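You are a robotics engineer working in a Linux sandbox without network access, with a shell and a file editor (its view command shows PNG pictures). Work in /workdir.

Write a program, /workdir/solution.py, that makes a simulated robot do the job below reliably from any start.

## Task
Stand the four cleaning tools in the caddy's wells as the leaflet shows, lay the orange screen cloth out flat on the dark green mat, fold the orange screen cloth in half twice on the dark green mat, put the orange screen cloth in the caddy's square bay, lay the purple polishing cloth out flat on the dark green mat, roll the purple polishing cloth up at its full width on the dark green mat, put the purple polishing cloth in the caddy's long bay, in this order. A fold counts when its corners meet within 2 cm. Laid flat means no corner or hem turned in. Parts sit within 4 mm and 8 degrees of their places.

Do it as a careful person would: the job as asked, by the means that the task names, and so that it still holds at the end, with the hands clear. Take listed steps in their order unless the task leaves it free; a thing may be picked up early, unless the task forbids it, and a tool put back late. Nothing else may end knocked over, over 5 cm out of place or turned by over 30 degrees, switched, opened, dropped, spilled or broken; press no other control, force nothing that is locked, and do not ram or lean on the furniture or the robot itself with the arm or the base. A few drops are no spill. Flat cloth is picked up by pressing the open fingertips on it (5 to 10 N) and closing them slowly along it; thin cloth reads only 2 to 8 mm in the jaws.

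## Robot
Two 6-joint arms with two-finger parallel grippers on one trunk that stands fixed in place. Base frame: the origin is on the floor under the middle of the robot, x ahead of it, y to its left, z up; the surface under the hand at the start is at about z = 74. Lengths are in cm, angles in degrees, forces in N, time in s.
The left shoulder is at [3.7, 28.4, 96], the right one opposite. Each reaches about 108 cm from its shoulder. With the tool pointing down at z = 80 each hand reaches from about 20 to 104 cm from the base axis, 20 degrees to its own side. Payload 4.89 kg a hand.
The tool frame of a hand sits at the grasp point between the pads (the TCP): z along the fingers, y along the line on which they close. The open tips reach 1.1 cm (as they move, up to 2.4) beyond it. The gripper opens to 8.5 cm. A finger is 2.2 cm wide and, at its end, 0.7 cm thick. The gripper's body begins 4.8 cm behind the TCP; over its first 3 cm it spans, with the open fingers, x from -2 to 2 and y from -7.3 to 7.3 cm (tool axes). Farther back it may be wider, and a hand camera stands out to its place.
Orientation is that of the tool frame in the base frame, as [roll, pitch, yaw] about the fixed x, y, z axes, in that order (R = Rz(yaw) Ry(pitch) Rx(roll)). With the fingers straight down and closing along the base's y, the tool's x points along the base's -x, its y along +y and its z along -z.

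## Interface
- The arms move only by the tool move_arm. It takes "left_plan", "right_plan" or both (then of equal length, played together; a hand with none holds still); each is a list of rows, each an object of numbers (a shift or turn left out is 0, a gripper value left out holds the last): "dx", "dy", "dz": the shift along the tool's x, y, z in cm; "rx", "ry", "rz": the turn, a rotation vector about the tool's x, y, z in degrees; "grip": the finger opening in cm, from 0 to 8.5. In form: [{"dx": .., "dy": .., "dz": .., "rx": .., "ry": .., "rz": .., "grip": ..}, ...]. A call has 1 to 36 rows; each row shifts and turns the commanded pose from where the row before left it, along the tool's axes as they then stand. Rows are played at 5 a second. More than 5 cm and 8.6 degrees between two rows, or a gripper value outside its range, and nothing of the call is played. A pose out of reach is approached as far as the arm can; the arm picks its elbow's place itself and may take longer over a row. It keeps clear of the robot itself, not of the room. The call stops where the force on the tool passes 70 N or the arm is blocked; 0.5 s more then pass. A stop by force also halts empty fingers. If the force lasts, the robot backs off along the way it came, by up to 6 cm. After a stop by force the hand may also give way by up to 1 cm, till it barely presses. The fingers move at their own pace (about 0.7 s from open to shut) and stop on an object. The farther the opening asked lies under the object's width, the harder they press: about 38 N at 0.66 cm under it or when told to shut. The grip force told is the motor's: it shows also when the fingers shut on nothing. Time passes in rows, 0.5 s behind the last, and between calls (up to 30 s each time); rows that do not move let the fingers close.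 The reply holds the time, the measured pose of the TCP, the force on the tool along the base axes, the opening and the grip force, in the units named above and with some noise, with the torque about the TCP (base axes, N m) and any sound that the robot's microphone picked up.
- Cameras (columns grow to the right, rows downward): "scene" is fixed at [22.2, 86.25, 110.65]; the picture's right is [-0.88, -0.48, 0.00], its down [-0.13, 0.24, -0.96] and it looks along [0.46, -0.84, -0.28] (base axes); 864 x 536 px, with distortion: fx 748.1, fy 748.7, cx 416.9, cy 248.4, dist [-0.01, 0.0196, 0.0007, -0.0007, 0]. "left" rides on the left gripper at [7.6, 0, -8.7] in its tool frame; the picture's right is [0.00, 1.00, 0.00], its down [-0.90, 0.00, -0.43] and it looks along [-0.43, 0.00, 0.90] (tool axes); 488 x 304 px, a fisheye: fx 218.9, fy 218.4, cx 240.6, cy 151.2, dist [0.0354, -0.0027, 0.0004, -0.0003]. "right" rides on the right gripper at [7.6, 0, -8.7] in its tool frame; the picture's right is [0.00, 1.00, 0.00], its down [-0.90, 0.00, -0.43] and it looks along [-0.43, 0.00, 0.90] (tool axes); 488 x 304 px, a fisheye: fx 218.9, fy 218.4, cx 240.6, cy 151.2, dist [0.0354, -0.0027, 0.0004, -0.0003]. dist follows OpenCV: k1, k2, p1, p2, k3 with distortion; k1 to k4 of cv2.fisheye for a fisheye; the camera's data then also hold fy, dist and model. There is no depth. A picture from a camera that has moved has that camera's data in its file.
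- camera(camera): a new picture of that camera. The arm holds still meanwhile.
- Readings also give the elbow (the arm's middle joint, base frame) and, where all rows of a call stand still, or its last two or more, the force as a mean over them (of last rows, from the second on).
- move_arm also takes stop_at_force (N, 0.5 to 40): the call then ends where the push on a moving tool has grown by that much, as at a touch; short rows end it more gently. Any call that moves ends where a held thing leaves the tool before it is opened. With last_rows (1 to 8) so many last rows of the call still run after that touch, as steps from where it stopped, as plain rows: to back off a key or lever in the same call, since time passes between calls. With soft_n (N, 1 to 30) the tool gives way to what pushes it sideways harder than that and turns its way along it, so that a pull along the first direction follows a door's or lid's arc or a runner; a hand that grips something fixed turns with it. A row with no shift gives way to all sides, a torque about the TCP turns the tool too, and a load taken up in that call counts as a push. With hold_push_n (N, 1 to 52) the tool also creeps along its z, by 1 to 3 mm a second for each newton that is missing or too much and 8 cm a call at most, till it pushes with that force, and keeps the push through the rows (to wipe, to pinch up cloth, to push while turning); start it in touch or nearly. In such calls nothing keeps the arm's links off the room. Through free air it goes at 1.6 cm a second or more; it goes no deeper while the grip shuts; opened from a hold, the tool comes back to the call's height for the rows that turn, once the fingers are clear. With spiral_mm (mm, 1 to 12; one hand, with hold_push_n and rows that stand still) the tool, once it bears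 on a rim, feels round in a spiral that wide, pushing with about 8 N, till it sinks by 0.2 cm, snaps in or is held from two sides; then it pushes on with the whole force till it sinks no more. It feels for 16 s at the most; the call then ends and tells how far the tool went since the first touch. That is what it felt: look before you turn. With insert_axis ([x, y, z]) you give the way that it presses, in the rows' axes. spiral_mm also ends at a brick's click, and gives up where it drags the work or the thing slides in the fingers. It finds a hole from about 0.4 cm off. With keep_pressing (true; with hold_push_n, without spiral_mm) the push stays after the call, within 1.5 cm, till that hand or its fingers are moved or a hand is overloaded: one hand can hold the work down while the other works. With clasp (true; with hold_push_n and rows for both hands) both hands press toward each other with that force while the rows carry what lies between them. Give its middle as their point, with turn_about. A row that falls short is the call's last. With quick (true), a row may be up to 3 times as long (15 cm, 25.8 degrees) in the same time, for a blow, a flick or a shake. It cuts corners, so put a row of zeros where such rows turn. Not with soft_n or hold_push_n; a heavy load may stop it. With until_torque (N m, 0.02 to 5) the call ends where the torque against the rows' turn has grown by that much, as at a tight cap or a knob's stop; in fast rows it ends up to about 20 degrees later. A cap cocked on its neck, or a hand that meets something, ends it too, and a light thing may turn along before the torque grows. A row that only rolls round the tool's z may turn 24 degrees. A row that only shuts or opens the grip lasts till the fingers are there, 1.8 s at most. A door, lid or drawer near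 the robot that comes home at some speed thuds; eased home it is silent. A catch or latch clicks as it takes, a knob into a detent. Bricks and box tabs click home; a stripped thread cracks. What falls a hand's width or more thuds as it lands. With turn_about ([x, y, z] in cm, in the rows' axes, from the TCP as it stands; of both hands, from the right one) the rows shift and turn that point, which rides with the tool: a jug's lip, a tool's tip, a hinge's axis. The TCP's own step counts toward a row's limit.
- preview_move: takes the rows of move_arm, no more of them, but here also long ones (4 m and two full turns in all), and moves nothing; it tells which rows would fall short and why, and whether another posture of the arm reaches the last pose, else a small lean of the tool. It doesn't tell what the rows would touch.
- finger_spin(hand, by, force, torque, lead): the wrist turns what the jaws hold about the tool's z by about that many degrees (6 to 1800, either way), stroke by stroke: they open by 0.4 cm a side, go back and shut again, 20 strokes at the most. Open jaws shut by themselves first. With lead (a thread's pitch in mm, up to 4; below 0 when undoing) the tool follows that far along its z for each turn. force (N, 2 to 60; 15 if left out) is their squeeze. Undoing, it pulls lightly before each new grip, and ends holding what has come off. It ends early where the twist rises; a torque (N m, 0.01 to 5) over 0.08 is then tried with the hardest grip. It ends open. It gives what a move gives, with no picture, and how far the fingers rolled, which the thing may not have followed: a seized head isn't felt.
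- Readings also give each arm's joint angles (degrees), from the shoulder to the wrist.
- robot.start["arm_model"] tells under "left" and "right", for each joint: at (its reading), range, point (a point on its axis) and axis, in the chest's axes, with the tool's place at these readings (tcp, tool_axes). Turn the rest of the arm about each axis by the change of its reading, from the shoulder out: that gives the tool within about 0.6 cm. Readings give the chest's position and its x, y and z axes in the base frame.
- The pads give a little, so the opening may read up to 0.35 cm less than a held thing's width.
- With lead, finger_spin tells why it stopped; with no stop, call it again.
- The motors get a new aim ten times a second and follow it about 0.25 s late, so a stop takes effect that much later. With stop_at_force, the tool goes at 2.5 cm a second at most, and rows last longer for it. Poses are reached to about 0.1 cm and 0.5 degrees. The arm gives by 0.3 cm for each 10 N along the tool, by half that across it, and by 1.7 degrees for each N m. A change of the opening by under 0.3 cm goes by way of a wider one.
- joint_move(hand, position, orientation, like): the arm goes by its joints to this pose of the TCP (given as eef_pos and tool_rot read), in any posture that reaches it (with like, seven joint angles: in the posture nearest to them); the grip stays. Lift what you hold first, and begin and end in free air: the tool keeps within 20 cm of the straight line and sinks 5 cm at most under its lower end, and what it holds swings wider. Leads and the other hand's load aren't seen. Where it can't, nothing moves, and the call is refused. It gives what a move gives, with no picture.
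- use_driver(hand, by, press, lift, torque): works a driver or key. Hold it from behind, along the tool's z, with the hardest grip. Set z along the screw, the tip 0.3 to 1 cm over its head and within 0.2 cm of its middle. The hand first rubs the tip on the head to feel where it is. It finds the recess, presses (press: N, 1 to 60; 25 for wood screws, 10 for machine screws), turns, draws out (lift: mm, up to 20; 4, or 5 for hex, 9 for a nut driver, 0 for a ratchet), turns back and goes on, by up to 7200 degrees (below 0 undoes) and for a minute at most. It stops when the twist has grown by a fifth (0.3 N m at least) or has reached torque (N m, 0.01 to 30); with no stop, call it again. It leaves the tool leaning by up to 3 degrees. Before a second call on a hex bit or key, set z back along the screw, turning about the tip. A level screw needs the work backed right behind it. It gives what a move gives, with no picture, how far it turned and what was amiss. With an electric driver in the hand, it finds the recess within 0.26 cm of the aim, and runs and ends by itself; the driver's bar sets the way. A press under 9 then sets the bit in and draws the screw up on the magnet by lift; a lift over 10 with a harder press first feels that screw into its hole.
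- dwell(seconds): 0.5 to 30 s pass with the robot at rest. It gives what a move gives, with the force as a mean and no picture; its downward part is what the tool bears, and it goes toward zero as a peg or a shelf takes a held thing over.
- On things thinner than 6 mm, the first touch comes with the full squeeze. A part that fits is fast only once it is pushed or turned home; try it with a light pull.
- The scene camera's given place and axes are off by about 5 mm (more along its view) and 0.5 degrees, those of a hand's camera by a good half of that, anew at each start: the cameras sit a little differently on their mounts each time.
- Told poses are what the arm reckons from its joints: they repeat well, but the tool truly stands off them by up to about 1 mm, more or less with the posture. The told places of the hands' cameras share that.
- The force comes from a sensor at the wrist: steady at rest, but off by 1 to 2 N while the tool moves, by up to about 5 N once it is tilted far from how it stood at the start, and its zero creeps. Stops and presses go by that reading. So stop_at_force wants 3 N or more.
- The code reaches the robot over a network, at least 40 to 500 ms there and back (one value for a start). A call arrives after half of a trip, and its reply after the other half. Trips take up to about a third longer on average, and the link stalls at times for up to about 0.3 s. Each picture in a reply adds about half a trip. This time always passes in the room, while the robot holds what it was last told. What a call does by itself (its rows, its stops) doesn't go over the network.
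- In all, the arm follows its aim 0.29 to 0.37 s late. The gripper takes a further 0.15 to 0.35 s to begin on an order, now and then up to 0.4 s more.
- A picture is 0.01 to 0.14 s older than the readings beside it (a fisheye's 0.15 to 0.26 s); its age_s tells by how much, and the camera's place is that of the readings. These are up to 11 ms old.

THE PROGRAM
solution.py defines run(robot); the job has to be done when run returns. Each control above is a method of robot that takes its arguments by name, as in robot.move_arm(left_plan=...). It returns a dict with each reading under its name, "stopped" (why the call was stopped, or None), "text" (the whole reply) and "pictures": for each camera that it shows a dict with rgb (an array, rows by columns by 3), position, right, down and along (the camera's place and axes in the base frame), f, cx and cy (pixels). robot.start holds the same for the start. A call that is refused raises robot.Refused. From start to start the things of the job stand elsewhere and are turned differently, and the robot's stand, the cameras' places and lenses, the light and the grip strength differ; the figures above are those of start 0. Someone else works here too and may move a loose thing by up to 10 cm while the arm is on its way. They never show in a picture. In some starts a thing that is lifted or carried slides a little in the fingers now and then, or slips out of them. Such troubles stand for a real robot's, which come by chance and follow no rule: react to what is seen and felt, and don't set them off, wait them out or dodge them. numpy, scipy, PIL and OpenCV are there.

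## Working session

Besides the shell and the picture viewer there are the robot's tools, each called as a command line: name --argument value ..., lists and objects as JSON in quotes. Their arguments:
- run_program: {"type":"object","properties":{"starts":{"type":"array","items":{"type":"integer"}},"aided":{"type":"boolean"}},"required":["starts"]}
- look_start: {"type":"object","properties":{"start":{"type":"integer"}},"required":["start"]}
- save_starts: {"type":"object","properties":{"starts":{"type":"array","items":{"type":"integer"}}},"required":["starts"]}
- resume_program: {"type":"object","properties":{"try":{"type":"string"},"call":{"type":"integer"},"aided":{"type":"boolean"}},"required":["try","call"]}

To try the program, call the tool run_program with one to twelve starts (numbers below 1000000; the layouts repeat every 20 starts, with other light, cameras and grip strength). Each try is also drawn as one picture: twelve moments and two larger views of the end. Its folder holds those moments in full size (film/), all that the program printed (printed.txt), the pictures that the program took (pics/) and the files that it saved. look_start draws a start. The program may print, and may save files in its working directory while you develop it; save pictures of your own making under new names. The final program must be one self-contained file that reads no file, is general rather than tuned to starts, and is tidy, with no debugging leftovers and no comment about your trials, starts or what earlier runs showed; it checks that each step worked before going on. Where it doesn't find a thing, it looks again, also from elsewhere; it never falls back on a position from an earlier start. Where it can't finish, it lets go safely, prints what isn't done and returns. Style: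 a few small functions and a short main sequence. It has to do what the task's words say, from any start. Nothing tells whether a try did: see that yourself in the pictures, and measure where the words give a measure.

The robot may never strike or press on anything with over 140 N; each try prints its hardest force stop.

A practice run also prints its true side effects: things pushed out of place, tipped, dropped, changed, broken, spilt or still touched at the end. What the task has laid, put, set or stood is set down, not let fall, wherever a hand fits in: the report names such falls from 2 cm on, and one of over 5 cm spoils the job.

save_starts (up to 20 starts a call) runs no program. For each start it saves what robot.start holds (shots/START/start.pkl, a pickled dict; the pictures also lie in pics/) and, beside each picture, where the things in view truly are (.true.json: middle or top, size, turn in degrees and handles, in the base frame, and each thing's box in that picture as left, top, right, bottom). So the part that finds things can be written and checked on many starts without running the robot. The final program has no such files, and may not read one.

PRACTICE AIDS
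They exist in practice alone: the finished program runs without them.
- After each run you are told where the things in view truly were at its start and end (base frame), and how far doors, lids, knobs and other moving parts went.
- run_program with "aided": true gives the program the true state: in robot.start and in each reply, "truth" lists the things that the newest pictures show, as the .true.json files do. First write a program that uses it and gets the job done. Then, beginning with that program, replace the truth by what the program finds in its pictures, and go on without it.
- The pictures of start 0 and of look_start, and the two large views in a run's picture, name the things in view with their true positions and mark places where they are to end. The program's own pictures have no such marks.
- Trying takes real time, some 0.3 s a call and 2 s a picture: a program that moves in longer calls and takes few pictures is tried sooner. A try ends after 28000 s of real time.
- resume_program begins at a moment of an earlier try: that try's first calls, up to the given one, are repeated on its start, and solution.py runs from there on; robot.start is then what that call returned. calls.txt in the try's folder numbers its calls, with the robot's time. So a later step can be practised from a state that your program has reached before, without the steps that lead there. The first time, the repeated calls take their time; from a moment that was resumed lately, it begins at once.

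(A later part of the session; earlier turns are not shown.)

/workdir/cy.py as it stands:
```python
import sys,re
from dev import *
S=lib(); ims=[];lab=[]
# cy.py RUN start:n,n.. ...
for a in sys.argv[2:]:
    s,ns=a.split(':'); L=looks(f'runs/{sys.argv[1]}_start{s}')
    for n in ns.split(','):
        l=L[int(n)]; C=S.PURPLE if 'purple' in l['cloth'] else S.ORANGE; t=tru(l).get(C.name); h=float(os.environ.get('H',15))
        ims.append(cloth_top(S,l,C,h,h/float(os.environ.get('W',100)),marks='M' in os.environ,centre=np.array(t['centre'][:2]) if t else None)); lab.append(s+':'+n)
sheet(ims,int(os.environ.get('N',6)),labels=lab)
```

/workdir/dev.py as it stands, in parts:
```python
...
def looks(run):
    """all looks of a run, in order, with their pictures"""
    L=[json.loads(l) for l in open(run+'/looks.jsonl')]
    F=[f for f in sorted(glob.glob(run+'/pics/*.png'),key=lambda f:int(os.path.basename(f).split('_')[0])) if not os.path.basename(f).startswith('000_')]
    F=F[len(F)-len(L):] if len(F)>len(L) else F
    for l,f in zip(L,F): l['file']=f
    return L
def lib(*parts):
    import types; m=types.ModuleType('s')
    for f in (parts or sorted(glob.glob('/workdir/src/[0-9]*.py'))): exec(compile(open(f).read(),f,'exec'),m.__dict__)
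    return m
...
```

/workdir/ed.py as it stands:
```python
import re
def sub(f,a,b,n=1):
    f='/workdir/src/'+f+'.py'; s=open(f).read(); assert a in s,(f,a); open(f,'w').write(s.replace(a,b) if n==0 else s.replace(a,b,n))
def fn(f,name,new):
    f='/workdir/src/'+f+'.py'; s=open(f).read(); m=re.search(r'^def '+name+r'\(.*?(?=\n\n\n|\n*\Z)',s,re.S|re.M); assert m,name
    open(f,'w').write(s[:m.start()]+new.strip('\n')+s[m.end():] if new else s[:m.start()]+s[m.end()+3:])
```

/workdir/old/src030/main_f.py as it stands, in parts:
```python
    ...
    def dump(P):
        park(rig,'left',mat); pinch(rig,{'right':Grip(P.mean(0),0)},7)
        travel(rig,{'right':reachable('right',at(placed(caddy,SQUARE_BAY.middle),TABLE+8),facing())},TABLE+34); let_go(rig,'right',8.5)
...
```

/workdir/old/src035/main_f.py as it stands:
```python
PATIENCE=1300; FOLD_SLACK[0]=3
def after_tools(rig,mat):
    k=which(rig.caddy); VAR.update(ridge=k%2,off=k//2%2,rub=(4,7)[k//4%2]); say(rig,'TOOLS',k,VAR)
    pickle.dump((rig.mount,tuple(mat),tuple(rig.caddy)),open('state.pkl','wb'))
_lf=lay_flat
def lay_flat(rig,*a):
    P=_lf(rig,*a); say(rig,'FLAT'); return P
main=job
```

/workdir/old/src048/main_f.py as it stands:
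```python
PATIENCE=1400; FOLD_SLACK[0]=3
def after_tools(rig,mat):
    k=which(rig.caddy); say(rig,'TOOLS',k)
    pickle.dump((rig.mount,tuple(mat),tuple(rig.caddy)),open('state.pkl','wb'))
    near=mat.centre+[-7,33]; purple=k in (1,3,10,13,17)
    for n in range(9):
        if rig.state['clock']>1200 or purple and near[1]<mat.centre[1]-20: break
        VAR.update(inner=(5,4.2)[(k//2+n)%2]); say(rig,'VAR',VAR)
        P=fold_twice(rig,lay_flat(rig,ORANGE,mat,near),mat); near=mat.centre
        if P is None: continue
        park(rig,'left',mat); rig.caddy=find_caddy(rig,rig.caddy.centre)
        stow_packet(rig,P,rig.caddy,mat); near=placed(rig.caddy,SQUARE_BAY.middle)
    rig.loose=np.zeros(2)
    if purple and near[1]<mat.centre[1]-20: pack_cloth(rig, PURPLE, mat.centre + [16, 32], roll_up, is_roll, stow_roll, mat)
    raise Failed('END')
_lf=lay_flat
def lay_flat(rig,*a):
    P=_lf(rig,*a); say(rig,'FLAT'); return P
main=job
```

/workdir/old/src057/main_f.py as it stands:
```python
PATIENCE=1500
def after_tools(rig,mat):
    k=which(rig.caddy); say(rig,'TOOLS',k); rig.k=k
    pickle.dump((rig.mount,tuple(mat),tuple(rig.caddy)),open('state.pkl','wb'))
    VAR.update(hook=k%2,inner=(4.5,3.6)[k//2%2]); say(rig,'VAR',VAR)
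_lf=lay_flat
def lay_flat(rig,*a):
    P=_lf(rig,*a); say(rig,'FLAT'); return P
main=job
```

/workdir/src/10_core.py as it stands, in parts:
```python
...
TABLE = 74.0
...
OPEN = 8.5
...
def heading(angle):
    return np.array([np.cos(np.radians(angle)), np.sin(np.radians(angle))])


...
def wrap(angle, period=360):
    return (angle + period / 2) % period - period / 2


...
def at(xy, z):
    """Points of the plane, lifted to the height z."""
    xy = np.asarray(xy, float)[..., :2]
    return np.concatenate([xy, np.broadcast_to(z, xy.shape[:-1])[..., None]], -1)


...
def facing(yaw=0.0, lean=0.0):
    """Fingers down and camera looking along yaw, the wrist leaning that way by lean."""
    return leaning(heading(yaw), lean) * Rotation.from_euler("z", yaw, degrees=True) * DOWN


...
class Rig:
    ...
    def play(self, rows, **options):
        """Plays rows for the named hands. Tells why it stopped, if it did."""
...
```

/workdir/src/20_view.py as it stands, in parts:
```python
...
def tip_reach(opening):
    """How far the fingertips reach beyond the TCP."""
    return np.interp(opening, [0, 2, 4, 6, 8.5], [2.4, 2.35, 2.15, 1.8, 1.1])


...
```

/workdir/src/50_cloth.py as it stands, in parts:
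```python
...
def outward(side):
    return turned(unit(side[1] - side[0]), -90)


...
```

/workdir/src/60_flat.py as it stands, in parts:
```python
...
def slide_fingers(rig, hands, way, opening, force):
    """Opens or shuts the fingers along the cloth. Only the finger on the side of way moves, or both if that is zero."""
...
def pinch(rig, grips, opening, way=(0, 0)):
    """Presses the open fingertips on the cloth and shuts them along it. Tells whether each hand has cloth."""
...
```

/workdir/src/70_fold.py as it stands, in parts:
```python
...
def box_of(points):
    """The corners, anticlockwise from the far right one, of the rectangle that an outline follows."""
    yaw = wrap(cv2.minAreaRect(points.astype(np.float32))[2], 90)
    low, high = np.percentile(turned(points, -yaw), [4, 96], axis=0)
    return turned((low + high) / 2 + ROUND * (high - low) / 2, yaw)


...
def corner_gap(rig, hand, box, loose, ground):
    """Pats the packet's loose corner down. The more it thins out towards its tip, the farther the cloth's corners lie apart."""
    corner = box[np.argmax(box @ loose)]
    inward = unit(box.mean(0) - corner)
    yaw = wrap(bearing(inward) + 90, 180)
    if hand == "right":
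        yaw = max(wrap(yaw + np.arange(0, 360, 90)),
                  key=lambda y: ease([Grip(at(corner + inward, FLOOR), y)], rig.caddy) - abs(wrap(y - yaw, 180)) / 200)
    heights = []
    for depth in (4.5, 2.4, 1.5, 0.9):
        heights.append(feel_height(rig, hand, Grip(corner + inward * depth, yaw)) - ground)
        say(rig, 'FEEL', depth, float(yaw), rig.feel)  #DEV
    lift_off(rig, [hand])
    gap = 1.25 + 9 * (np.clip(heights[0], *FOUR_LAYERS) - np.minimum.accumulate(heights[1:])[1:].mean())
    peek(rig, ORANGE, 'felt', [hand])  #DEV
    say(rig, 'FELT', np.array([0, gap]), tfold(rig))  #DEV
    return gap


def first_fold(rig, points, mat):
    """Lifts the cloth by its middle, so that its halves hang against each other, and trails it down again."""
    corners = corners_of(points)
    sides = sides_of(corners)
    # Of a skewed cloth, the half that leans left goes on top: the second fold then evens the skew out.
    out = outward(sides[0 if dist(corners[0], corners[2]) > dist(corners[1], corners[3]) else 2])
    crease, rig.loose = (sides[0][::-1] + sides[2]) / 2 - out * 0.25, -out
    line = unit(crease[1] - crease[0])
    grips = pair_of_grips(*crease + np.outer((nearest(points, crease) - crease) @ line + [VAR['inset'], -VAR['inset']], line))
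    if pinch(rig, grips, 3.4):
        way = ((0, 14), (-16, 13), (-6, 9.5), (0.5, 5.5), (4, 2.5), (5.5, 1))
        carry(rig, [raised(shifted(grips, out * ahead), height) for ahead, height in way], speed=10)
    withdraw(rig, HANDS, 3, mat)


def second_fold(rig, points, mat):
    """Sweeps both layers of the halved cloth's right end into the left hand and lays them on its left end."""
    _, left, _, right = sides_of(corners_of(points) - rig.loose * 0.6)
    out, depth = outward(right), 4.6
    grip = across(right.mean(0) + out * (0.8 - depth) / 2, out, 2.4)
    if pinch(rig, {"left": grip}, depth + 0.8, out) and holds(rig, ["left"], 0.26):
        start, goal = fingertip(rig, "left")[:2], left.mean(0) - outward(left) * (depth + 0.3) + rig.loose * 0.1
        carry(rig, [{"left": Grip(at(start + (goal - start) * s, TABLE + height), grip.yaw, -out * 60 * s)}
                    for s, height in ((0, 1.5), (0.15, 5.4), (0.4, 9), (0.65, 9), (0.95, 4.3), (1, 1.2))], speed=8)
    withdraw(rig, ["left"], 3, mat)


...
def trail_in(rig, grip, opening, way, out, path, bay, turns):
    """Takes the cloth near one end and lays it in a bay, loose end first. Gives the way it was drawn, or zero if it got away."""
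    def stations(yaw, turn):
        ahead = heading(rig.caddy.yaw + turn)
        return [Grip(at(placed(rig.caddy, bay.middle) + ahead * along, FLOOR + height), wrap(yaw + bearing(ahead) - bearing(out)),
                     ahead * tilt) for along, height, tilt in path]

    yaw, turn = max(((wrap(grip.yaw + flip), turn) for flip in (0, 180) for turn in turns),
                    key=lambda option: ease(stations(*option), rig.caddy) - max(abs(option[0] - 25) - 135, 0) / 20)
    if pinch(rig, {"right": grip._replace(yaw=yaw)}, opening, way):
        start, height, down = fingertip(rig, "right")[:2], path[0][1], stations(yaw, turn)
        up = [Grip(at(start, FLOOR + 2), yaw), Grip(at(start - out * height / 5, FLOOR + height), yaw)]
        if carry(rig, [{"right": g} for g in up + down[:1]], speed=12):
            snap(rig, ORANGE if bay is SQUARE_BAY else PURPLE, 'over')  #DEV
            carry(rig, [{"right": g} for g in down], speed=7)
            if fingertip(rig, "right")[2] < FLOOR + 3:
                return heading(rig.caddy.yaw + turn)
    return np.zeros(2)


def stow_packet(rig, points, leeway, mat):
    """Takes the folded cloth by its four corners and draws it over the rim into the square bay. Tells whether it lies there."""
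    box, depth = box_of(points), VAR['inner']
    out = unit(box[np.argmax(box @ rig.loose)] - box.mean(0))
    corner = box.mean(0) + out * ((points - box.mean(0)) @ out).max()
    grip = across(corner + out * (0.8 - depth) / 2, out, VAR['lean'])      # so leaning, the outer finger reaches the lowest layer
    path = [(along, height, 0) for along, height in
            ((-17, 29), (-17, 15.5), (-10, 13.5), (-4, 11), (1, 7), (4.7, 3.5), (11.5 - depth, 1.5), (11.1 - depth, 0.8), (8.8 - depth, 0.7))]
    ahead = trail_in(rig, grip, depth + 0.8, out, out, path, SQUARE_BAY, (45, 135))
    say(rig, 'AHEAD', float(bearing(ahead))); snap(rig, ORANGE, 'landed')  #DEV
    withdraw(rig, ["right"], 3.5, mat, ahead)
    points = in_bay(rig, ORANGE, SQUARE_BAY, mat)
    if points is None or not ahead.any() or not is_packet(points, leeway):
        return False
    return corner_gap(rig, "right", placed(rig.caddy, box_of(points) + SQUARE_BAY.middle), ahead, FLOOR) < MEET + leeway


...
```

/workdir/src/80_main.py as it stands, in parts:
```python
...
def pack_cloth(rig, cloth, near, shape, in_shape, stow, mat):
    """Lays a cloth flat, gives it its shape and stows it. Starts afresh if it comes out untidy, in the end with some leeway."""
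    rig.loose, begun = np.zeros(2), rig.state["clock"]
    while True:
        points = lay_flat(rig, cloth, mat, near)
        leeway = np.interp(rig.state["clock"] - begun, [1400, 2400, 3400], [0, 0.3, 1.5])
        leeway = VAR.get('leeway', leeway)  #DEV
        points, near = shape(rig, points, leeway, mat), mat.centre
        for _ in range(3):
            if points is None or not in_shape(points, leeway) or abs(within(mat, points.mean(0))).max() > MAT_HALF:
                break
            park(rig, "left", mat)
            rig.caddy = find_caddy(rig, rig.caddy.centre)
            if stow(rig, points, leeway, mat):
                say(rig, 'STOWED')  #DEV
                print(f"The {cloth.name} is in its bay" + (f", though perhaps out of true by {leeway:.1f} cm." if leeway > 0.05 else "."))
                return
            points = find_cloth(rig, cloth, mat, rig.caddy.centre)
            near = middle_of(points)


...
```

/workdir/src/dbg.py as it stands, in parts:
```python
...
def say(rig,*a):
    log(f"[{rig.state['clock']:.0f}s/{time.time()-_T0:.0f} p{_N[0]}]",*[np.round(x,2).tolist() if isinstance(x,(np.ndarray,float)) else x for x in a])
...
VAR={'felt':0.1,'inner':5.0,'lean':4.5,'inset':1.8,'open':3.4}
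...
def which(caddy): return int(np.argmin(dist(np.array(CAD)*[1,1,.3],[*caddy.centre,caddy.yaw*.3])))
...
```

```bash
cd /workdir && cat src/60_flat.py
```

```text
# ---------------------------------------------------------------- handling cloth

Grip = namedtuple("Grip", "place yaw lean", defaults=[(0.0, 0.0)])
SLIT = 1.5                   # the opening with which cloth is only touched
NEAREST = 33.0               # how near to the robot the fingertips may come


def tips_at(hand, tip, yaw, lean=(0.0, 0.0)):
    """The pose with the shut fingertips at a point. The wrist leans as told, and back if reach needs it."""
    rot = leaning(lean, np.linalg.norm(lean)) * facing(yaw)
    for back in range(57):
        pose = Pose(tip - rot.apply([0, 0, tip_reach(0)]) + UP * abs(rot.apply([1.1, 0, 0])[2]), rot)
        if spare_reach(hand, pose.pos, rot) > 0.3:
            break
        way = retreat(hand, pose.pos, rot)
        level = way @ heading(yaw)          # leaning along the yaw keeps both fingertips level
        rot = leaning(heading(yaw) * level if abs(level) > (0.3 if back < 30 else 0.65) else way, 1) * rot
    return pose


def fingertip(rig, hand):
    return rig.pos(hand) + rig.rot(hand).apply([0, 0, tip_reach(0)])


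def grip_of(rig, hand):
    return Grip(fingertip(rig, hand)[:2], lean_and_yaw(rig.rot(hand))[3])


def out_of_reach(hand, place):
    """By how much an upright hand falls short of a place on the table."""
    return max(-spare_reach(hand, at(place, TABLE + 2), DOWN), 0)


def for_both(places):
    """Two places, in the order in which the left and the right hand get at them best."""
    return max((places, places[::-1]), key=lambda p: unit(p[0] - p[1])[1] - min(sum(map(out_of_reach, HANDS, p)) / 10, 0.6))


def across(place, way, lean=0.0):
    """A grip that closes along a direction, the wrist leaning that way."""
    return Grip(place, wrap(bearing(way) + 105, 180) - 15, way * lean)


def pair_of_grips(left, right):
    """Both hands' grips, closing across the line between two places, cameras outward. Close wrists lean apart."""
    line = unit(left - right)
    lean = line * np.clip(14.2 + 13 * abs(line[0]) - dist(left, right), 0, 12)
    yaws = np.clip([wrap(bearing(line) - 90) - 90 * SIDE[h] for h in HANDS], -160, 160)
    return {h: Grip(place, yaw, SIDE[h] * lean) for h, place, yaw in zip(HANDS, (left, right), yaws)}


def edge_grips(points, ends, along, inset):
    """Both hands' grips so far along from the ends of an edge, which is given anticlockwise, and so far inside it."""
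    places = nearest(points, ends + np.outer(np.multiply(along, (1, -1)), unit(ends[1] - ends[0])))
    return pair_of_grips(*for_both(places - outward(ends) * inset))


def shifted(grips, shift):
    return {h: grip._replace(place=grip.place + shift) for h, grip in grips.items()}


def raised(grips, height):
    return {h: grip._replace(place=at(grip.place, TABLE + height)) for h, grip in grips.items()}


def holds(rig, hands, least=0.07):
    return all(least < rig.width(hand) < 3 and rig.asked[hand] == 0 for hand in hands)


def carry(rig, stations, speed=20.0):
    """Takes the fingertips through stations, each a grip for every hand. Tells whether the cloth is still held."""
    paths = {h: [tips_at(h, *station[h]) for station in stations] for h in stations[0]}
    return not rig.move(paths, speed) and holds(rig, paths)


def touch(rig, grips, opening):
    """Sets the fingertips on the cloth. Tells whether they got there."""
    def poses(height):
        return {h: tips_at(h, *grip)._replace(grip=opening) for h, grip in raised(grips, height).items()}

    height = min(fingertip(rig, h)[2] for h in grips) - TABLE
    over = poses(np.clip(height, 2, 15))
    if rig.move({h: [Pose(rig.pos(h) + UP * max(2 - height, 0)), over[h], poses(1.8)[h]] for h in grips}):
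        return False
    rig.move(poses(tip_reach(opening) - 2.8), speed=2.5, stop_at_force=3)
    return True


def slide_fingers(rig, hands, way, opening, force):
    """Opens or shuts the fingers along the cloth. Only the finger on the side of way moves, or both if that is zero."""
    start = max(map(rig.width, hands))
    grips = np.pad(np.linspace(min(start, OPEN), opening, int(2.8 * abs(opening - start)) + 2), 3, "edge")
    steps = np.roll(np.diff(grips, prepend=grips[0]), 1) / 2
    sinks = np.maximum(-np.diff(tip_reach(grips), prepend=tip_reach(grips[0])), 0.002)
    sides = {h: rig.rot(h).inv().apply(at(way, 0))[1] for h in hands}
    return rig.play({h: [{"dy": float(step * side), "dz": float(sink), "grip": float(grip)}
                         for step, sink, grip in zip(steps, sinks, grips)] for h, side in sides.items()}, hold_push_n=force)


def pinch(rig, grips, opening, way=(0, 0)):
    """Presses the open fingertips on the cloth and shuts them along it. Tells whether each hand has cloth."""
    if not touch(rig, grips, opening):
        return False
    if slide_fingers(rig, grips, way, 0, 7):
        slide_fingers(rig, grips, way, 0, 7)
    say(rig, 'pinched', [rig.width(h) for h in grips], [round(float(fingertip(rig,h)[2]-74),2) for h in grips])  #DEV
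    return holds(rig, grips, 0.12)


def pick_up(rig, grips):
    """Pinches up the top layer alone: narrowly at first, then wider with a hand that got nothing."""
    for opening in (2.9, 3.4, 4.0, 4.8):
        pinch(rig, grips, opening)
        grips = {h: grip for h, grip in grips.items() if not holds(rig, [h], 0.12)}
        if not grips:
            return True
        lift_off(rig, grips, 2)
    return False


def rub(rig, shifts, force=3):
    """Moves the cloth under the fingertips."""
    rig.move({h: [Pose(rig.pos(h) + at(shift * part, 0)) for part in (0.01, 0.02, 0.03, 1)] for h, shift in shifts.items()},
             speed=5, hold_push_n=force)


def lift_off(rig, hands, height=12):
    paths = {h: [reachable(h, rig.pos(h) + UP * rise, rig.rot(h)) for rise in (2, height)] for h in hands}
    if rig.move(paths, speed=15):
        rig.move({h: path[-1] for h, path in paths.items()}, speed=15)


def put_down(rig, hands, mat):
    """Lowers whatever the hands still hold to the table, lets go of it and lifts them clear."""
    busy = [h for h in hands if rig.asked[h] == 0]
    aloft = {h: fingertip(rig, h) for h in busy if holds(rig, [h]) and fingertip(rig, h)[2] > TABLE + 4}
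    if aloft:
        grips = {h: grip_of(rig, h) for h in aloft}
        for idle in set(HANDS) - set(aloft):
            park(rig, idle, mat)
        grips = shifted(grips, mat.centre - np.mean([grip.place for grip in grips.values()], 0))
        carry(rig, [raised(grips, max(tip[2] for tip in aloft.values()) - TABLE), raised(grips, 4)])
    if busy:
        rig.grip(busy, 5, rows=1)
        lift_off(rig, busy)


# ---------------------------------------------------------------- laying cloth out flat

def work_place(cloth, mat):
    """The middle of the place on the mat where both hands reach the flat cloth best."""
    play = np.minimum(MAT_HALF - 1 - np.divide(cloth.size, 2), 4.5)
    return mat.centre + np.clip([58, 0] - mat.centre, -play, play)


def take_tip(rig, hand, points, tip, mat):
    """Pinches a bit of cloth that sticks out. Gives the grip and the way into the cloth there, or None, None."""
    inward = unit(points[dist(points, tip) < 5].mean(0) - tip + 0.5 * unit(points.mean(0) - tip))
    place = np.maximum(tip + inward * 2.5, mat.centre - [BRINK - 3, 99])
    grip = Grip(place, wrap(bearing(inward) + 20 * SIDE[hand], 180) - 20 * SIDE[hand])
    return (grip, inward) if pick_up(rig, {hand: grip}) else (None, None)


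def hanging_length(rig, cloth, mat):
    """How far the cloth hangs under the left hand, as the right one sees it from the side."""
    view, tip = rig.look("right"), fingertip(rig, "left")
    points, _ = spot_cloth(view, cloth, mat)
    part = (tip[1] - view.eye[1]) / (80 if points is None else max(points[:, 1].min() - view.eye[1], 1))
    return np.clip(tip[2] - view.eye[2] + part * (view.eye[2] - TABLE), 18, np.hypot(*cloth.size) - 3)


def trail(rig, points, tip, cloth, mat):
    """Hangs the cloth by a tip from the left hand and trails it across the mat. Gives its outline, or None."""
    def stations(*way):
        yaw = np.clip(grip.yaw + wrap(-90 - bearing(inward)), -135, 135)
        return [{"left": Grip(at(mat.centre + [-4, y], TABLE + height), yaw, (0, 12))} for y, height in way]

    grip, inward = take_tip(rig, "left", points, tip, mat)
    if grip and carry(rig, [raised(shifted({"left": grip}, inward * 4), 14)] + stations((-8, np.hypot(*cloth.size)))):
        hang = hanging_length(rig, cloth, mat)
        say(rig, 'ACT', 'hang', float(hang), 'true', thang(rig, cloth))  #DEV
        if carry(rig, stations((-17, hang + 3), (3, hang - 5), (3 + 0.55 * hang, hang / 2), (hang - 4, 1.5))):
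            return spot_cloth(look_from(rig, "right", mat.centre - [3, 0], 26, 0, 4), cloth, mat)[0]


def open_out(rig, points, cloth, mat):
    """What hangs lowest is a corner: finds two opposite ones and lays the cloth down by them."""
    tip = max(points[::3], key=lambda p: dist(p, points.mean(0) - rig.loose * 2) - out_of_reach("left", p) + CHANCE.uniform(0, 1))
    if dist(tip, points.mean(0)) ** 2 > area(points):       # a long bundle opens from its side
        tip = nearest(points, points.mean(0) + CHANCE.normal(0, 2, 2))
    for shortfall in (7.5, 9, 12):
        points = trail(rig, points, tip, cloth, mat)
        if points is None:
            return
        held = fingertip(rig, "left")[:2]
        tip = points[np.argmax(dist(points, held))]
        say(rig, 'tail', float(dist(tip, held)), tcloth(rig, cloth))  #DEV
        if dist(tip, held) > np.hypot(*cloth.size) - shortfall:
            if take_tip(rig, "right", points, tip, mat)[0]:
                lay_down(rig, 1, 23, cloth, mat)
            return
        put_down(rig, ["left"], mat)
        park(rig, "right", mat)


def lay_down(rig, forward, length, cloth, mat):
    """Lifts the cloth in both hands, draws it taut and trails it onto the mat, away from the robot or towards it."""
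    def abreast(place, height, turn=1.0):
        offset = heading(skew * (1 - turn) + 90) * span / 2
        return {h: Grip(at(np.maximum(g.place, [NEAREST, -99]), TABLE + height), np.clip(yaws[h] - skew * turn, -160, 160),
                        g.lean + [2 * forward, 0]) for h, g in pair_of_grips(place + offset, place - offset).items()}

    left, right = (fingertip(rig, h)[:2] for h in HANDS)
    yaws, spot = {h: lean_and_yaw(rig.rot(h))[3] for h in HANDS}, work_place(cloth, mat)
    middle, span, skew = (left + right) / 2, dist(left, right), wrap(bearing(left - right) - 90)
    aloft, hang, end = spot - [6 * forward, 0], length - 3.5, length / 2 - 5
    if not carry(rig, [abreast(middle + (aloft - middle) * s, 6 + (length - 4) * s ** 0.5, s) for s in np.linspace(0, 1, 5)]):
        return False
    rig.move({h: Pose(rig.pos(h) + [0, SIDE[h] * 6, 0]) for h in HANDS}, speed=0.9, stop_at_force=2)
    say(rig, 'taut', span, dist(*(fingertip(rig, h) for h in HANDS)), [(rig.force(h)[1].item(), rig.width(h)) for h in HANDS]); rig.look('scene')  #DEV
    span, rig.loose = dist(*(fingertip(rig, h) for h in HANDS)) - 0.7, np.array([-forward, 0])
    way = [(end - hang - 9, hang + 2.5), (end - hang + 4, hang - 4), (end - 4, hang / 3), (end, 2.2), (end - 0.4, 1.3), (end - 2.2, 0.4)]
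    return carry(rig, [abreast(spot + [max(x, -25) * forward, 0], height) for x, height in way], speed=14)


def hem_to_hold(points, cloth, loose, lays, mat):
    """The ends of the likeliest hem and the grips on it, or None. Short hems and the loose one come first."""
    options = []
    for likeness, ends, bend in hems(points, cloth.size):
        grips = edge_grips(points, ends, np.interp(bend, [105, 125], [1.8, 4.5]), 3.0)
        trouble = sum(out_of_reach(h, g.place) + max(mat.centre[0] - BRINK + 3 - g.place[0], 0) * 9 for h, g in grips.items())
        merit = likeness + 0.4 * outward(ends) @ loose + (dist(*ends) < 29) - trouble / 5
        if merit > 3.2 and dist(*(g.place for g in grips.values())) > 13:
            options.append((merit + CHANCE.uniform(0, 0.5 + 0.4 * lays), ends, grips))
    return max(options, key=lambda option: option[0])[1:] if options else None


def lay_by_hem(rig, ends, grips, turn_over, cloth, mat):
    """Takes the cloth by the ends of a hem and lays it down anew; turned over, what was tucked under comes on top."""
    forward = np.sign((ends[1] - ends[0]) @ (grips["left"].place - grips["right"].place)) * (-1 if turn_over else 1)
    if pick_up(rig, grips) and lay_down(rig, forward, cloth.size[int(dist(*ends) > 29)], cloth, mat):
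        if turn_over:
            swing(rig, {h: grip_of(rig, h) for h in HANDS}, np.array([3 * forward, 0]), 55, 1.0)
            withdraw(rig, HANDS, 3, mat)
        else:
            slide_fingers(rig, HANDS, (forward, 0), 6.5, 4)
            lift_off(rig, HANDS)


def drag(rig, points, side, reach, cloth, mat):
    """Draws the cloth by a side, under two fingertips, till that side lies square so far from the work place's middle."""
    grips, turn = edge_grips(points, nearest(points, side), 2.5, 2.2), wrap(-bearing(outward(side)), 90)
    goal = work_place(cloth, mat) + turned(outward(side), turn) * reach
    if touch(rig, grips, SLIT):
        rub(rig, {h: goal + turned(g.place - side.mean(0), turn) * 1.05 - g.place for h, g in grips.items()})
    lift_off(rig, HANDS)


def drag_clear(rig, points, corners, out, cloth, mat):
    """Draws the cloth away from a flaw, as far as the mat and reach allow, which pulls out wrinkles and tucks."""
    def reach(side):
        edge = np.clip(spot + outward(side).round() * 20, mat.centre - MAT_HALF + 1, np.minimum(mat.centre + MAT_HALF - 1, [91, 99]))
        return dist(edge, spot)

    spot = work_place(cloth, mat)
    side = max(sides_of(corners), key=lambda s: (reach(s) - (s.mean(0) - spot) @ outward(s)) * (0.35 - outward(s) @ out))
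    drag(rig, points, side, reach(side), cloth, mat)


def flaw_grips(rig, places, out, mat):
    """Grips at a flaw: of both hands if it is a long one, else of one hand, the other being parked."""
    if dist(places[0], places[-1]) > 15:
        return pair_of_grips(*for_both(places.mean(0) + np.outer([7.8, -7.8], unit(places[0] - places[-1]))))
    hand, other = sorted(HANDS, key=lambda h: out_of_reach(h, places[0]))
    park(rig, other, mat)
    return {hand: across(places[0], out)}


def unroll(rig, grips, short, out):
    """Rolls out what is turned under by rubbing its crease inwards twice, and draws the cloth back."""
    for inset, stroke in ((1.7, short + 1), (short / 2 + 2.7, short / 2 + 1.5)):
        if not touch(rig, shifted(grips, -out * inset), SLIT):
            break
        rub(rig, {h: -out * stroke for h in grips}, 5)
    else:
        rub(rig, {h: out * (1.5 * short + 2.5) for h in grips})
    lift_off(rig, grips)


def stroke_open(rig, grips, out):
    """Opens what is turned over: one finger holds the cloth down while the other strokes outwards."""
    if touch(rig, {h: grip._replace(lean=grip.lean - out * 1.5) for h, grip in grips.items()}, SLIT):
        slide_fingers(rig, grips, out, OPEN - 0.2, 6)
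        rig.move({h: [Pose(rig.pos(h) + UP), Pose(rig.pos(h) + UP * 2, grip=6)] for h in grips}, speed=6)    # taut cloth clings to the tips
    lift_off(rig, grips, 10)


def repair(rig, points, corners, step, cloth, mat):
    """Works on the worst flaw of a nearly flat cloth; successive steps try different means."""
    places, short, out = worst_flaw(points, corners)
    if step == 0 and area(points) < 0.985 * np.prod(cloth.size):
        say(rig, 'ACT', 'drag')  #DEV
        drag_clear(rig, points, corners, out, cloth, mat)
    elif step == 3:
        say(rig, 'ACT', 'unroll' + '2' * (len(places) > 1))  #DEV
        unroll(rig, flaw_grips(rig, places, out, mat), min(short, 4), out)
    else:
        say(rig, 'ACT', 'stroke' + '2' * (len(places) > 1))  #DEV
        stroke_open(rig, flaw_grips(rig, places - out * (np.clip(short, 1.5, 3.4) + 1.9), out, mat), out)


def fetch(rig, points, mat):
    """Takes the cloth with the right hand and lifts it clear of the caddy."""
    park(rig, "left", mat)
    place = points.mean(0) + CHANCE.normal(0, 0.7, 2)
    grip = max((Grip(place, yaw) for yaw in range(-120, 121, 15)), key=lambda g: ease([g._replace(place=at(place, FLOOR))], rig.caddy))
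    if pinch(rig, {"right": grip}, 4):
        carry(rig, [raised({"right": grip}, 38)])


def lay_flat(rig, cloth, mat, near):
    """Lays the cloth out flat and square on the mat, lengthwise away from the robot. Gives its outline."""
    repairs = lays = 0
    while rig.state["clock"] < PATIENCE:
        points = find_cloth(rig, cloth, mat, near)
        near, corners = work_place(cloth, mat), spread_corners(points, cloth.size, rig.loose * (1 if repairs in (2, 4) else -1))
        share, short = area(points) / np.prod(cloth.size), worst_flaw(points, corners)[1]
        nearly_flat = share > 0.86 and short < 6 and np.ptp(points[:, 0]) > cloth.size[0] - 5
        say(rig, cloth.name[:6], [round(float(short), 1)], float(share), 0, tcloth(rig, cloth))  #DEV
        if points.mean(0)[1] < mat.centre[1] - 20:
            say(rig, 'ACT', 'fetch')  #DEV
            fetch(rig, points, mat)
        elif nearly_flat and short < 0.85 + 0.08 * repairs and share > 0.96 - 0.002 * repairs:
            if abs(within(mat, points)).max() < MAT_HALF + 0.2 and abs(wrap(bearing(corners[1] - corners[0]), 90)) < 8:
                return points
            side = sides_of(corners)[np.argmax([(s.mean(0) - mat.centre) @ outward(s) for s in sides_of(corners)]) - 2]
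            say(rig, 'ACT', 'centre')  #DEV
            drag(rig, points, side, dist(side.mean(0), corners.mean(0)) + 0.5, cloth, mat)
        elif nearly_flat and repairs < (5 if share > 0.935 else 3):
            repair(rig, points, corners, repairs, cloth, mat)
            repairs, lays = repairs + 1, 0
        elif share > 0.35 and lays < (3 if share < 0.75 else 5) and (hem := hem_to_hold(points, cloth, rig.loose, lays, mat)):
            say(rig, 'ACT', 'flip' if repairs == 5 and share > 0.94 else 'lay')  #DEV
            lay_by_hem(rig, *hem, repairs == 5 and share > 0.94, cloth, mat)
            repairs, lays = 0, lays + 1
        else:
            say(rig, 'ACT', 'open')  #DEV
            open_out(rig, points, cloth, mat)
            repairs = lays = 0
        put_down(rig, HANDS, mat)
    raise Failed(f"the {cloth.name} would not lie flat")
```

```bash
cd /workdir && for s in 61 62 63 64 65 67 68 70 77 79; do echo "== $s $(grep -h VAR runs/060_start$s/log.txt | head -1 | cut -d' ' -f3-)"; grep -h -B3 -A2 AHEAD runs/060_start$s/log.txt | grep -v -e AHEAD -e FELT| cut -c1-230; done; cat src/main_f.py; grep -n -A4 "def tip_reach" src/*.py
```

```text
== 61 VAR {'felt': 0.1, 'inner': 4.6, 'lean': 4.8, 'inset': 2.2, 'open': 3.4, 'leeway': 1.0}
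[906s/1827 p76] pinched [0.4] [0.3]
[917s/1873 p77] SNAP over [[85.7, -51.9, 85.3], [94.7, -56.1, 106.0], [94.3, -56.8, 105.8], [94.7, -56.9, 103.8]] 106.0 [8.48, 0.4]
[927s/1922 p78] SNAP landed [[81.9, -50.1, 74.9], [74.9, -49.5, 77.8], [74.5, -50.2, 77.7], [74.5, -50.2, 75.6]] 78.0 [8.48, 0.4]
[935s/1937 p79] ACT bay [7.24, 7.41] [14.18, 13.77] [1.69, 0.84, 1.66, 1.54] TF [ 1.2  2.3  2.4 10.5 10.9 11.5] top 3.9
== 62 VAR {'felt': 0.1, 'inner': 5.8, 'lean': 4.1, 'inset': 1.3, 'open': 3.4, 'leeway': 1.0}
[616s/782 p64] pinched [0.44] [0.26]
[627s/822 p65] SNAP over [[56.3, -64.0, 104.2], [56.0, -63.8, 104.4], [57.4, -65.2, 105.0], [57.1, -64.0, 102.4]] 106.1 [8.52, 0.44]
[637s/854 p66] SNAP landed [[68.5, -48.0, 76.3], [68.2, -47.8, 76.5], [69.6, -49.2, 77.2], [69.4, -47.9, 74.7]] 78.3 [8.52, 0.44]
[645s/865 p67] ACT bay [7.09, 7.37] [14.03, 13.52] [0.38, 2.19, 1.64, 0.96] TF [1.1 2.1 2.5 2.6 2.6 3.1] top 3.4
== 63 VAR {'felt': 0.1, 'inner': 5.8, 'lean': 4.1, 'inset': 2.2, 'open': 3.4, 'leeway': 1.0}
[458s/659 p49] pinched [0.43] [0.28]
[469s/704 p50] SNAP over [[45.5, -65.5, 107.0], [45.9, -64.8, 102.9], [45.6, -65.3, 104.3], [45.2, -64.7, 106.3]] 107.0 [8.53, 0.43]
[479s/738 p51] SNAP landed [[62.4, -54.3, 78.5], [62.8, -53.5, 74.6], [62.4, -54.1, 75.8], [62.0, -53.5, 77.8]] 78.5 [8.53, 0.43]
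[487s/748 p52] ACT bay [7.4, 7.32] [13.62, 13.78] [0.29, 1.84, 0.71, 0.66] TF [0.8 1.1 1.3 2.4 2.9 3. ] top 3.1
== 64 VAR {'felt': 0.1, 'inner': 4.6, 'lean': 4.8, 'inset': 1.3, 'open': 3.4, 'leeway': 1.0}
[472s/613 p51] pinched [0.4] [0.33]
[484s/646 p52] SNAP over [[86.9, -65.4, 106.0], [86.7, -65.3, 105.1], [87.1, -64.8, 104.0], [87.3, -64.7, 103.3]] 106.0 [8.51, 0.4]
[495s/678 p53] SNAP landed [[71.1, -51.2, 77.7], [70.9, -51.1, 76.8], [71.3, -50.6, 75.8], [71.5, -50.4, 75.1]] 77.7 [8.51, 0.4]
[503s/687 p54] ACT bay [8.49, 7.45] [14.08, 14.35] [0.49, 0.87, 2.01, 0.6] TF [0.3 1.  1.1 1.9 2.1 2.9] top 2.9
--
[919s/1704 p77] pinched [0.4] [0.34]
[931s/1763 p78] SNAP over [[86.4, -65.5, 104.3], [86.8, -65.1, 104.5], [86.7, -65.3, 106.2], [87.0, -64.9, 103.6]] 106.2 [8.51, 0.4]
[941s/1815 p79] SNAP landed [[70.7, -51.3, 76.1], [71.1, -50.9, 76.3], [71.0, -51.1, 78.0], [71.2, -50.7, 75.4]] 78.0 [8.51, 0.4]
[950s/1829 p80] ACT bay [7.07, 8.39] [13.01, 14.06] [0.44, 0.25, 2.89, 0.92] TF [1.2 1.6 1.6 1.7 2.3 2.4] top 4.4
== 65 VAR {'felt': 0.1, 'inner': 4.6, 'lean': 4.8, 'inset': 2.2, 'open': 3.4, 'leeway': 1.0}
[794s/1385 p67] pinched [0.35] [0.29]
[803s/1428 p68] SNAP over [[71.7, -29.4, 106.3], [71.8, -29.3, 104.5], [71.0, -30.2, 103.6], [80.2, -31.8, 84.1]] 106.3 [8.53, 0.35]
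[814s/1477 p69] SNAP landed [[88.5, -42.3, 78.1], [88.5, -42.2, 76.4], [87.8, -43.2, 75.4], [83.7, -28.5, 74.3]] 78.5 [8.53, 0.35]
[824s/1495 p70] ACT bay [7.44, 13.43] [13.04, 18.82] [0.6, 4.4, 3.66, 0.76] TF [ 1.5  2.3  3.  17.8 18.6 19. ] top 4.5
== 67 VAR {'felt': 0.1, 'inner': 5.8, 'lean': 4.1, 'inset': 2.2, 'open': 3.4, 'leeway': 1.0}
[482s/643 p50] pinched [0.45] [0.32]
[491s/672 p51] SNAP over [[41.4, -37.1, 106.9], [41.6, -36.9, 106.6], [41.8, -37.5, 104.7], [41.1, -36.0, 103.1]] 106.9 [8.5, 0.45]
[500s/709 p52] SNAP landed [[59.3, -28.3, 79.0], [59.5, -28.1, 78.8], [59.7, -28.6, 76.8], [59.0, -27.2, 75.3]] 79.0 [8.5, 0.45]
[509s/720 p53] ACT bay [8.54, 6.98] [14.51, 13.42] [1.01, 2.02, 0.41, 1.03] TF [0.5 0.9 1.3 2.9 2.9 3.4] top 3.7
--
[1070s/2198 p89] pinched [0.45] [0.32]
[1077s/2223 p90] SNAP over [[48.2, -14.3, 105.0], [48.5, -14.2, 104.4], [48.6, -14.1, 104.3], [48.4, -14.1, 103.2]] 106.0 [8.5, 0.45]
[1086s/2256 p91] SNAP landed [[57.2, -32.3, 77.0], [57.5, -32.1, 76.4], [57.6, -32.1, 76.3], [57.5, -32.1, 75.2]] 78.0 [8.5, 0.45]
[1094s/2266 p92] ACT bay [8.35, 8.6] [13.79, 13.51] [1.88, 1.23, 0.37, 0.37] TF [0.4 0.5 0.9 1.  1.  1.1] top 2.7
== 68 VAR {'felt': 0.1, 'inner': 4.6, 'lean': 4.8, 'inset': 1.3, 'open': 3.4, 'leeway': 1.0}
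[806s/1344 p71] pinched [0.4] [0.3]
[814s/1386 p72] SNAP over [[52.4, -19.9, 104.6], [52.2, -20.1, 104.2], [52.0, -20.4, 103.8], [53.2, -18.9, 103.8]] 105.7 [8.53, 0.4]
[824s/1436 p73] SNAP landed [[69.1, -32.6, 76.6], [68.9, -32.7, 76.3], [68.8, -33.1, 75.9], [69.9, -31.6, 75.8]] 77.7 [8.53, 0.4]
[834s/1450 p74] ACT bay [8.87, 8.65] [14.21, 14.74] [2.34, 1.97, 0.73, 0.91] TF [0.8 1.  1.1 2.2 2.6 2.9] top 3.9
== 70 VAR {'felt': 0.1, 'inner': 5.8, 'lean': 4.1, 'inset': 1.3, 'open': 3.4, 'leeway': 1.0}
[472s/686 p49] pinched [0.4] [0.28]
[484s/725 p50] SNAP over [[90.7, -72.4, 103.4], [90.9, -72.0, 104.3], [90.2, -72.1, 105.2], [89.3, -72.4, 90.3]] 105.9 [8.51, 0.4]
[494s/755 p51] SNAP landed [[80.7, -54.9, 75.6], [80.8, -54.8, 76.5], [80.3, -55.1, 77.5], [86.8, -63.6, 75.1]] 78.9 [8.51, 0.4]
[502s/765 p52] ACT bay [8.44, 8.93] [15.01, 16.23] [2.4, 4.2, 1.95, 2.24] TF [ 0.6  2.4  3.  15.2 15.3 15.5] top 4.8
== 77 VAR {'felt': 0.1, 'inner': 4.6, 'lean': 4.8, 'inset': 2.2, 'open': 3.4, 'leeway': 1.0}
[420s/582 p48] pinched [0.4] [0.46]
[430s/609 p49] SNAP over [[87.2, -53.4, 104.0], [87.3, -53.6, 104.0], [87.3, -53.1, 104.8], [87.2, -53.4, 103.7]] 104.8 [8.47, 0.35]
[440s/634 p50] SNAP landed [[68.1, -62.1, 76.2], [68.1, -62.3, 76.2], [68.1, -61.8, 77.0], [68.0, -62.1, 75.9]] 77.0 [8.47, 0.4]
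[449s/643 p51] ACT bay [7.74, 7.72] [13.5, 13.76] [0.38, 0.5, 0.43, 2.2] TF [0.5 0.6 0.7 0.9 1.  1.1] top 3.2
== 79 VAR {'felt': 0.1, 'inner': 5.8, 'lean': 4.1, 'inset': 2.2, 'open': 3.4, 'leeway': 1.0}
[515s/744 p53] pinched [0.44] [0.3]
[527s/777 p54] SNAP over [[38.7, -59.5, 104.8], [38.4, -59.3, 103.8], [38.6, -59.5, 103.5], [37.8, -58.7, 107.4]] 107.4 [8.53, 0.44]
[536s/807 p55] SNAP landed [[54.4, -47.1, 76.7], [54.2, -46.8, 75.8], [54.4, -47.0, 75.4], [53.5, -46.3, 79.3]] 79.3 [8.53, 0.44]
[544s/822 p56] ACT bay [8.48, 6.87] [14.47, 13.44] [0.85, 2.36, 0.43, 0.89] TF [0.6 1.1 1.7 2.3 2.8 3.4] top 3.3
PATIENCE=1250
def after_tools(rig,mat):
    k=which(rig.caddy); say(rig,'TOOLS',k); rig.k=k
    pickle.dump((rig.mount,tuple(mat),tuple(rig.caddy)),open('state.pkl','wb'))
    VAR.update(inset=(1.3,2.2)[k%2],inner=(4.6,5.8)[k//2%2],lean=(4.8,4.1)[k//2%2],leeway=1.0); say(rig,'VAR',VAR)
_lf=lay_flat
def lay_flat(rig,*a):
    P=_lf(rig,*a); say(rig,'FLAT'); return P
_sp=stow_packet
def stow_packet(rig,*a):
    _sp(rig,*a); return False
main=job
src/20_view.py:6:def tip_reach(opening):
src/20_view.py-7-    """How far the fingertips reach beyond the TCP."""
src/20_view.py-8-    return np.interp(opening, [0, 2, 4, 6, 8.5], [2.4, 2.35, 2.15, 1.8, 1.1])
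src/20_view.py-9-
src/20_view.py-10-
```

```bash
cd /workdir && cp -r src old/src060 && python3 - <<'E'
from ed import *
fn('60_flat','slide_fingers','''def slide_fingers(rig, hands, way, opening, force, tilt=0.0):
    """Opens or shuts the fingers along the cloth: the one on the side of way, or both if that is zero. The wrist tips that way."""
    start = max(map(rig.width, hands))
    grips = np.pad(np.linspace(min(start, OPEN), opening, int(2.8 * abs(opening - start)) + 2), 3, "edge")
    steps = np.roll(np.diff(grips, prepend=grips[0]), 1) / 2
    sinks = np.maximum(-np.diff(tip_reach(grips), prepend=tip_reach(grips[0])), 0.002)
    sides = {h: rig.rot(h).inv().apply(at(way, 0))[1] for h in hands}
    return rig.play({h: [{"dy": float(step * side), "dz": float(sink), "rx": float(-2 * step * side * tilt), "grip": float(grip)}
                         for step, sink, grip in zip(steps, sinks, grips)] for h, side in sides.items()}, hold_push_n=force)
''')
sub('60_flat','''    """Opens or shuts the fingers along the cloth: the one on the side of way, or both if that is zero. The wrist tips that way."""''',
'''    """Opens or shuts the fingers along the cloth. Only the finger on the side of way moves, or both if that is zero.

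    For each cm that they shut, the wrist tips that way by tilt, which keeps the moving finger down beside a thick stack.
    """''')
sub('60_flat','def pinch(rig, grips, opening, way=(0, 0)):','def pinch(rig, grips, opening, way=(0, 0), tilt=0.0):')
sub('60_flat','''    if slide_fingers(rig, grips, way, 0, 7):
        slide_fingers(rig, grips, way, 0, 7)''','''    if slide_fingers(rig, grips, way, 0, 7, tilt):
        slide_fingers(rig, grips, way, 0, 7, tilt)''')
sub('70_fold',"[VAR['inset'], -VAR['inset']]","[2, -2]")
sub('70_fold',"box_of(points), VAR['inner']","box_of(points), 5.4")
sub('70_fold',"out, VAR['lean'])      # so","out, 4)      # so")
sub('70_fold','grip._replace(yaw=yaw)}, opening, way):','grip._replace(yaw=yaw)}, opening, way, 0.75):')
sub('70_fold','outward(left) * (depth + 0.3)','outward(left) * depth')
sub('70_fold','''    if hand == "right":
        yaw = max(wrap(yaw + np.arange(0, 360, 90)),''','''    if ground > TABLE:                      # in the bay the corner is blunt from being pinched, and tools stand near
        corner = corner + inward * 0.9
        yaw = max(wrap(yaw + np.arange(0, 360, 90)),''')
sub('70_fold','gap = 1.25 + 9','gap = 0.95 + 9')
sub('80_main',"leeway = VAR.get('leeway', leeway)  #DEV","leeway = np.interp(rig.state['clock'] - begun, VAR['times'], [0, 0.3, 1.5])  #DEV")
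E
python3 - <<'E'
from dev import *
S=lib()
# sign check of the tilt
for yaw,way in ((0,[0,1]),(0,[0,-1]),(40,S.heading(130)),(140,S.heading(50))):
    rot=S.facing(yaw); side=rot.inv().apply(S.at(way,0))[1]
    r=rot*S.Rotation.from_rotvec([-2*(-3.1)*side*.75,0,0],degrees=True)
    print(way, 'wrist dir', -r.apply([0,0,1]))
E
cat > src/main_g.py <<'E'
PATIENCE=2500
VAR['times']=[700,1100,1600]
def after_tools(rig,mat):
    k=which(rig.caddy); say(rig,'TOOLS',k); rig.k=k
    pickle.dump((rig.mount,tuple(mat),tuple(rig.caddy)),open('state.pkl','wb')); say(rig,'VAR',VAR)
_lf=lay_flat
def lay_flat(rig,*a):
    P=_lf(rig,*a); say(rig,'FLAT'); return P
main=job
E
cat t1.py | head -40; grep -n "'over'" src/70_fold.py
```

```text
[0, 1] wrist dir [-0.    0.08  1.  ]
[0, -1] wrist dir [-0.   -0.08  1.  ]
[-0.64  0.77] wrist dir [-0.05  0.06  1.  ]
[0.64 0.77] wrist dir [0.05 0.06 1.  ]
from dev import *
from fake import Fake
import itertools
S=lib('solution.py'); S.log=lambda *a:print(*a[2:4],end=' | ') if a[1] in('ACT','tail','FELT') or 'SHORT' in a[0] else 0
S.snap=S.peek=lambda *a:0; S.MEET=-99
def new(k):
    rig,mat,cad=S.resume(Fake(),k); rig.caddy=cad; return rig,mat,cad
def sp(rig): print('reach',round(min(S.spare_reach(h,p,r) for h,p,r,g in rig.robot.trace),1),'t',round(rig.robot.t))
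L=looks('runs/013_start8'); rig,mat,cad=new(8); it=iter([35,37,37,39,39,39,39,41,42,43,46,47,48,48,48]+[48]*50)
S.Rig.look=lambda self,h: None if h=='scene' else view(S,L[next(it)])
P=S.lay_flat(rig,S.ORANGE,mat,mat.centre+[-7,30]); sp(rig)
L=looks('runs/030_start10'); it=iter([40]*9); rig,mat,cad=new(8); Q=S.spot_cloth(rig.look('left'),S.ORANGE,S.Frame(np.array([55,0]),0))[0]
S.lay_by_hem(rig,*S.hem_to_hold(Q,S.ORANGE,rig.loose,0,mat),True,S.ORANGE,mat)
for k in range(4): S.repair(rig,Q,S.spread_corners(Q,S.ORANGE.size),k,S.ORANGE,mat)
sp(rig)
L=looks('runs/030_start11')
it=iter([43,56,65,65,65]+[65]*50); rig,mat,cad=new(11); P=S.fold_twice(rig,S.spot_cloth(rig.look('left'),S.ORANGE,mat)[0],9,mat); sp(rig); P=S.spot_cloth(rig.look('left'),S.ORANGE,mat)[0]; S.shed(rig,mat); sp(rig)
ib=S.in_bay; S.in_bay=lambda *a:P-P.mean(0)
for k,v in zip((0,8,11),'FGK'):
    rig,_,cad=new(k); rig.loose=np.array([.7,.7]); S.stow_packet(rig,P,9,mat); sp(rig)
S.in_bay=ib
S.stow_roll(rig,P,0,mat); S.fetch(rig,P-P.mean(0)+S.placed(cad,S.SQUARE_BAY.middle),mat); S.clear_hands(rig,mat); sp(rig)
for d in (0,170): S.raise_fallen(rig,S.TOOLS[2],S.lying(S.TOOLS[2],cad.centre,d),mat,cad,S.standing_tools(cad)[:3]); sp(rig)
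L=looks('runs/013_start0'); it=iter([52]*60); rig,mat,cad=new(0)
S.roll_up(rig,S.find_cloth(rig,S.PURPLE,mat,mat.centre),0,mat); sp(rig)
234:            snap(rig, ORANGE if bay is SQUARE_BAY else PURPLE, 'over')  #DEV
```

```bash
cd /workdir && H=15 W=125 N=6 python3 cy.py 060 62:57 65:46 66:58 70:75 79:88 63:73 62:58 65:47 66:59 70:76 79:89 63:74 2>&1 | tail -1; python3 -c "
from dev import *
for s,a in ((62,59),(65,48),(66,60),(70,77),(79,90),(63,75)):
  print(s,[(l['n'],l['hand'][0],l['by'][2] if len(l['by'])>2 else '') for l in looks(f'runs/060_start{s}')[a-5:a+1]])"
```

```text
ValueError: Expected `angles` to be at most 2-dimensional with width equal to number of axes specified, got () for shape
62 [(54, 'l', 'find_cloth'), (55, 'l', 'find_cloth'), (56, 'l', 'find_cloth'), (57, 'l', 'find_cloth'), (58, 's', 'corner_gap'), (59, 'l', 'fold_twice')]
65 [(43, 'l', 'find_cloth'), (44, 'l', 'find_cloth'), (45, 'l', 'find_cloth'), (46, 'l', 'find_cloth'), (47, 's', 'corner_gap'), (48, 'l', 'fold_twice')]
66 [(55, 'l', 'find_cloth'), (56, 'l', 'find_cloth'), (57, 'l', 'find_cloth'), (58, 'l', 'find_cloth'), (59, 's', 'corner_gap'), (60, 'l', 'fold_twice')]
70 [(72, 'l', 'find_cloth'), (73, 'l', 'find_cloth'), (74, 'l', 'find_cloth'), (75, 'l', 'find_cloth'), (76, 's', 'corner_gap'), (77, 'l', 'fold_twice')]
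79 [(85, 's', 'lay_flat'), (86, 'l', 'find_cloth'), (87, 'l', 'find_cloth'), (88, 'l', 'find_cloth'), (89, 's', 'corner_gap'), (90, 'l', 'fold_twice')]
63 [(70, 'l', 'find_cloth'), (71, 'l', 'find_cloth'), (72, 'l', 'find_cloth'), (73, 'l', 'find_cloth'), (74, 's', 'corner_gap'), (75, 'l', 'fold_twice')]
```

```bash
cd /workdir && H=15 W=125 N=6 python3 cy.py 060 62:56 65:45 66:57 70:74 79:87 63:72 62:57 65:46 66:58 70:75 79:88 63:73 62:60 65:49 66:61 70:78 79:91 63:76 2>&1 | tail -1
```

```text
(no output)
```

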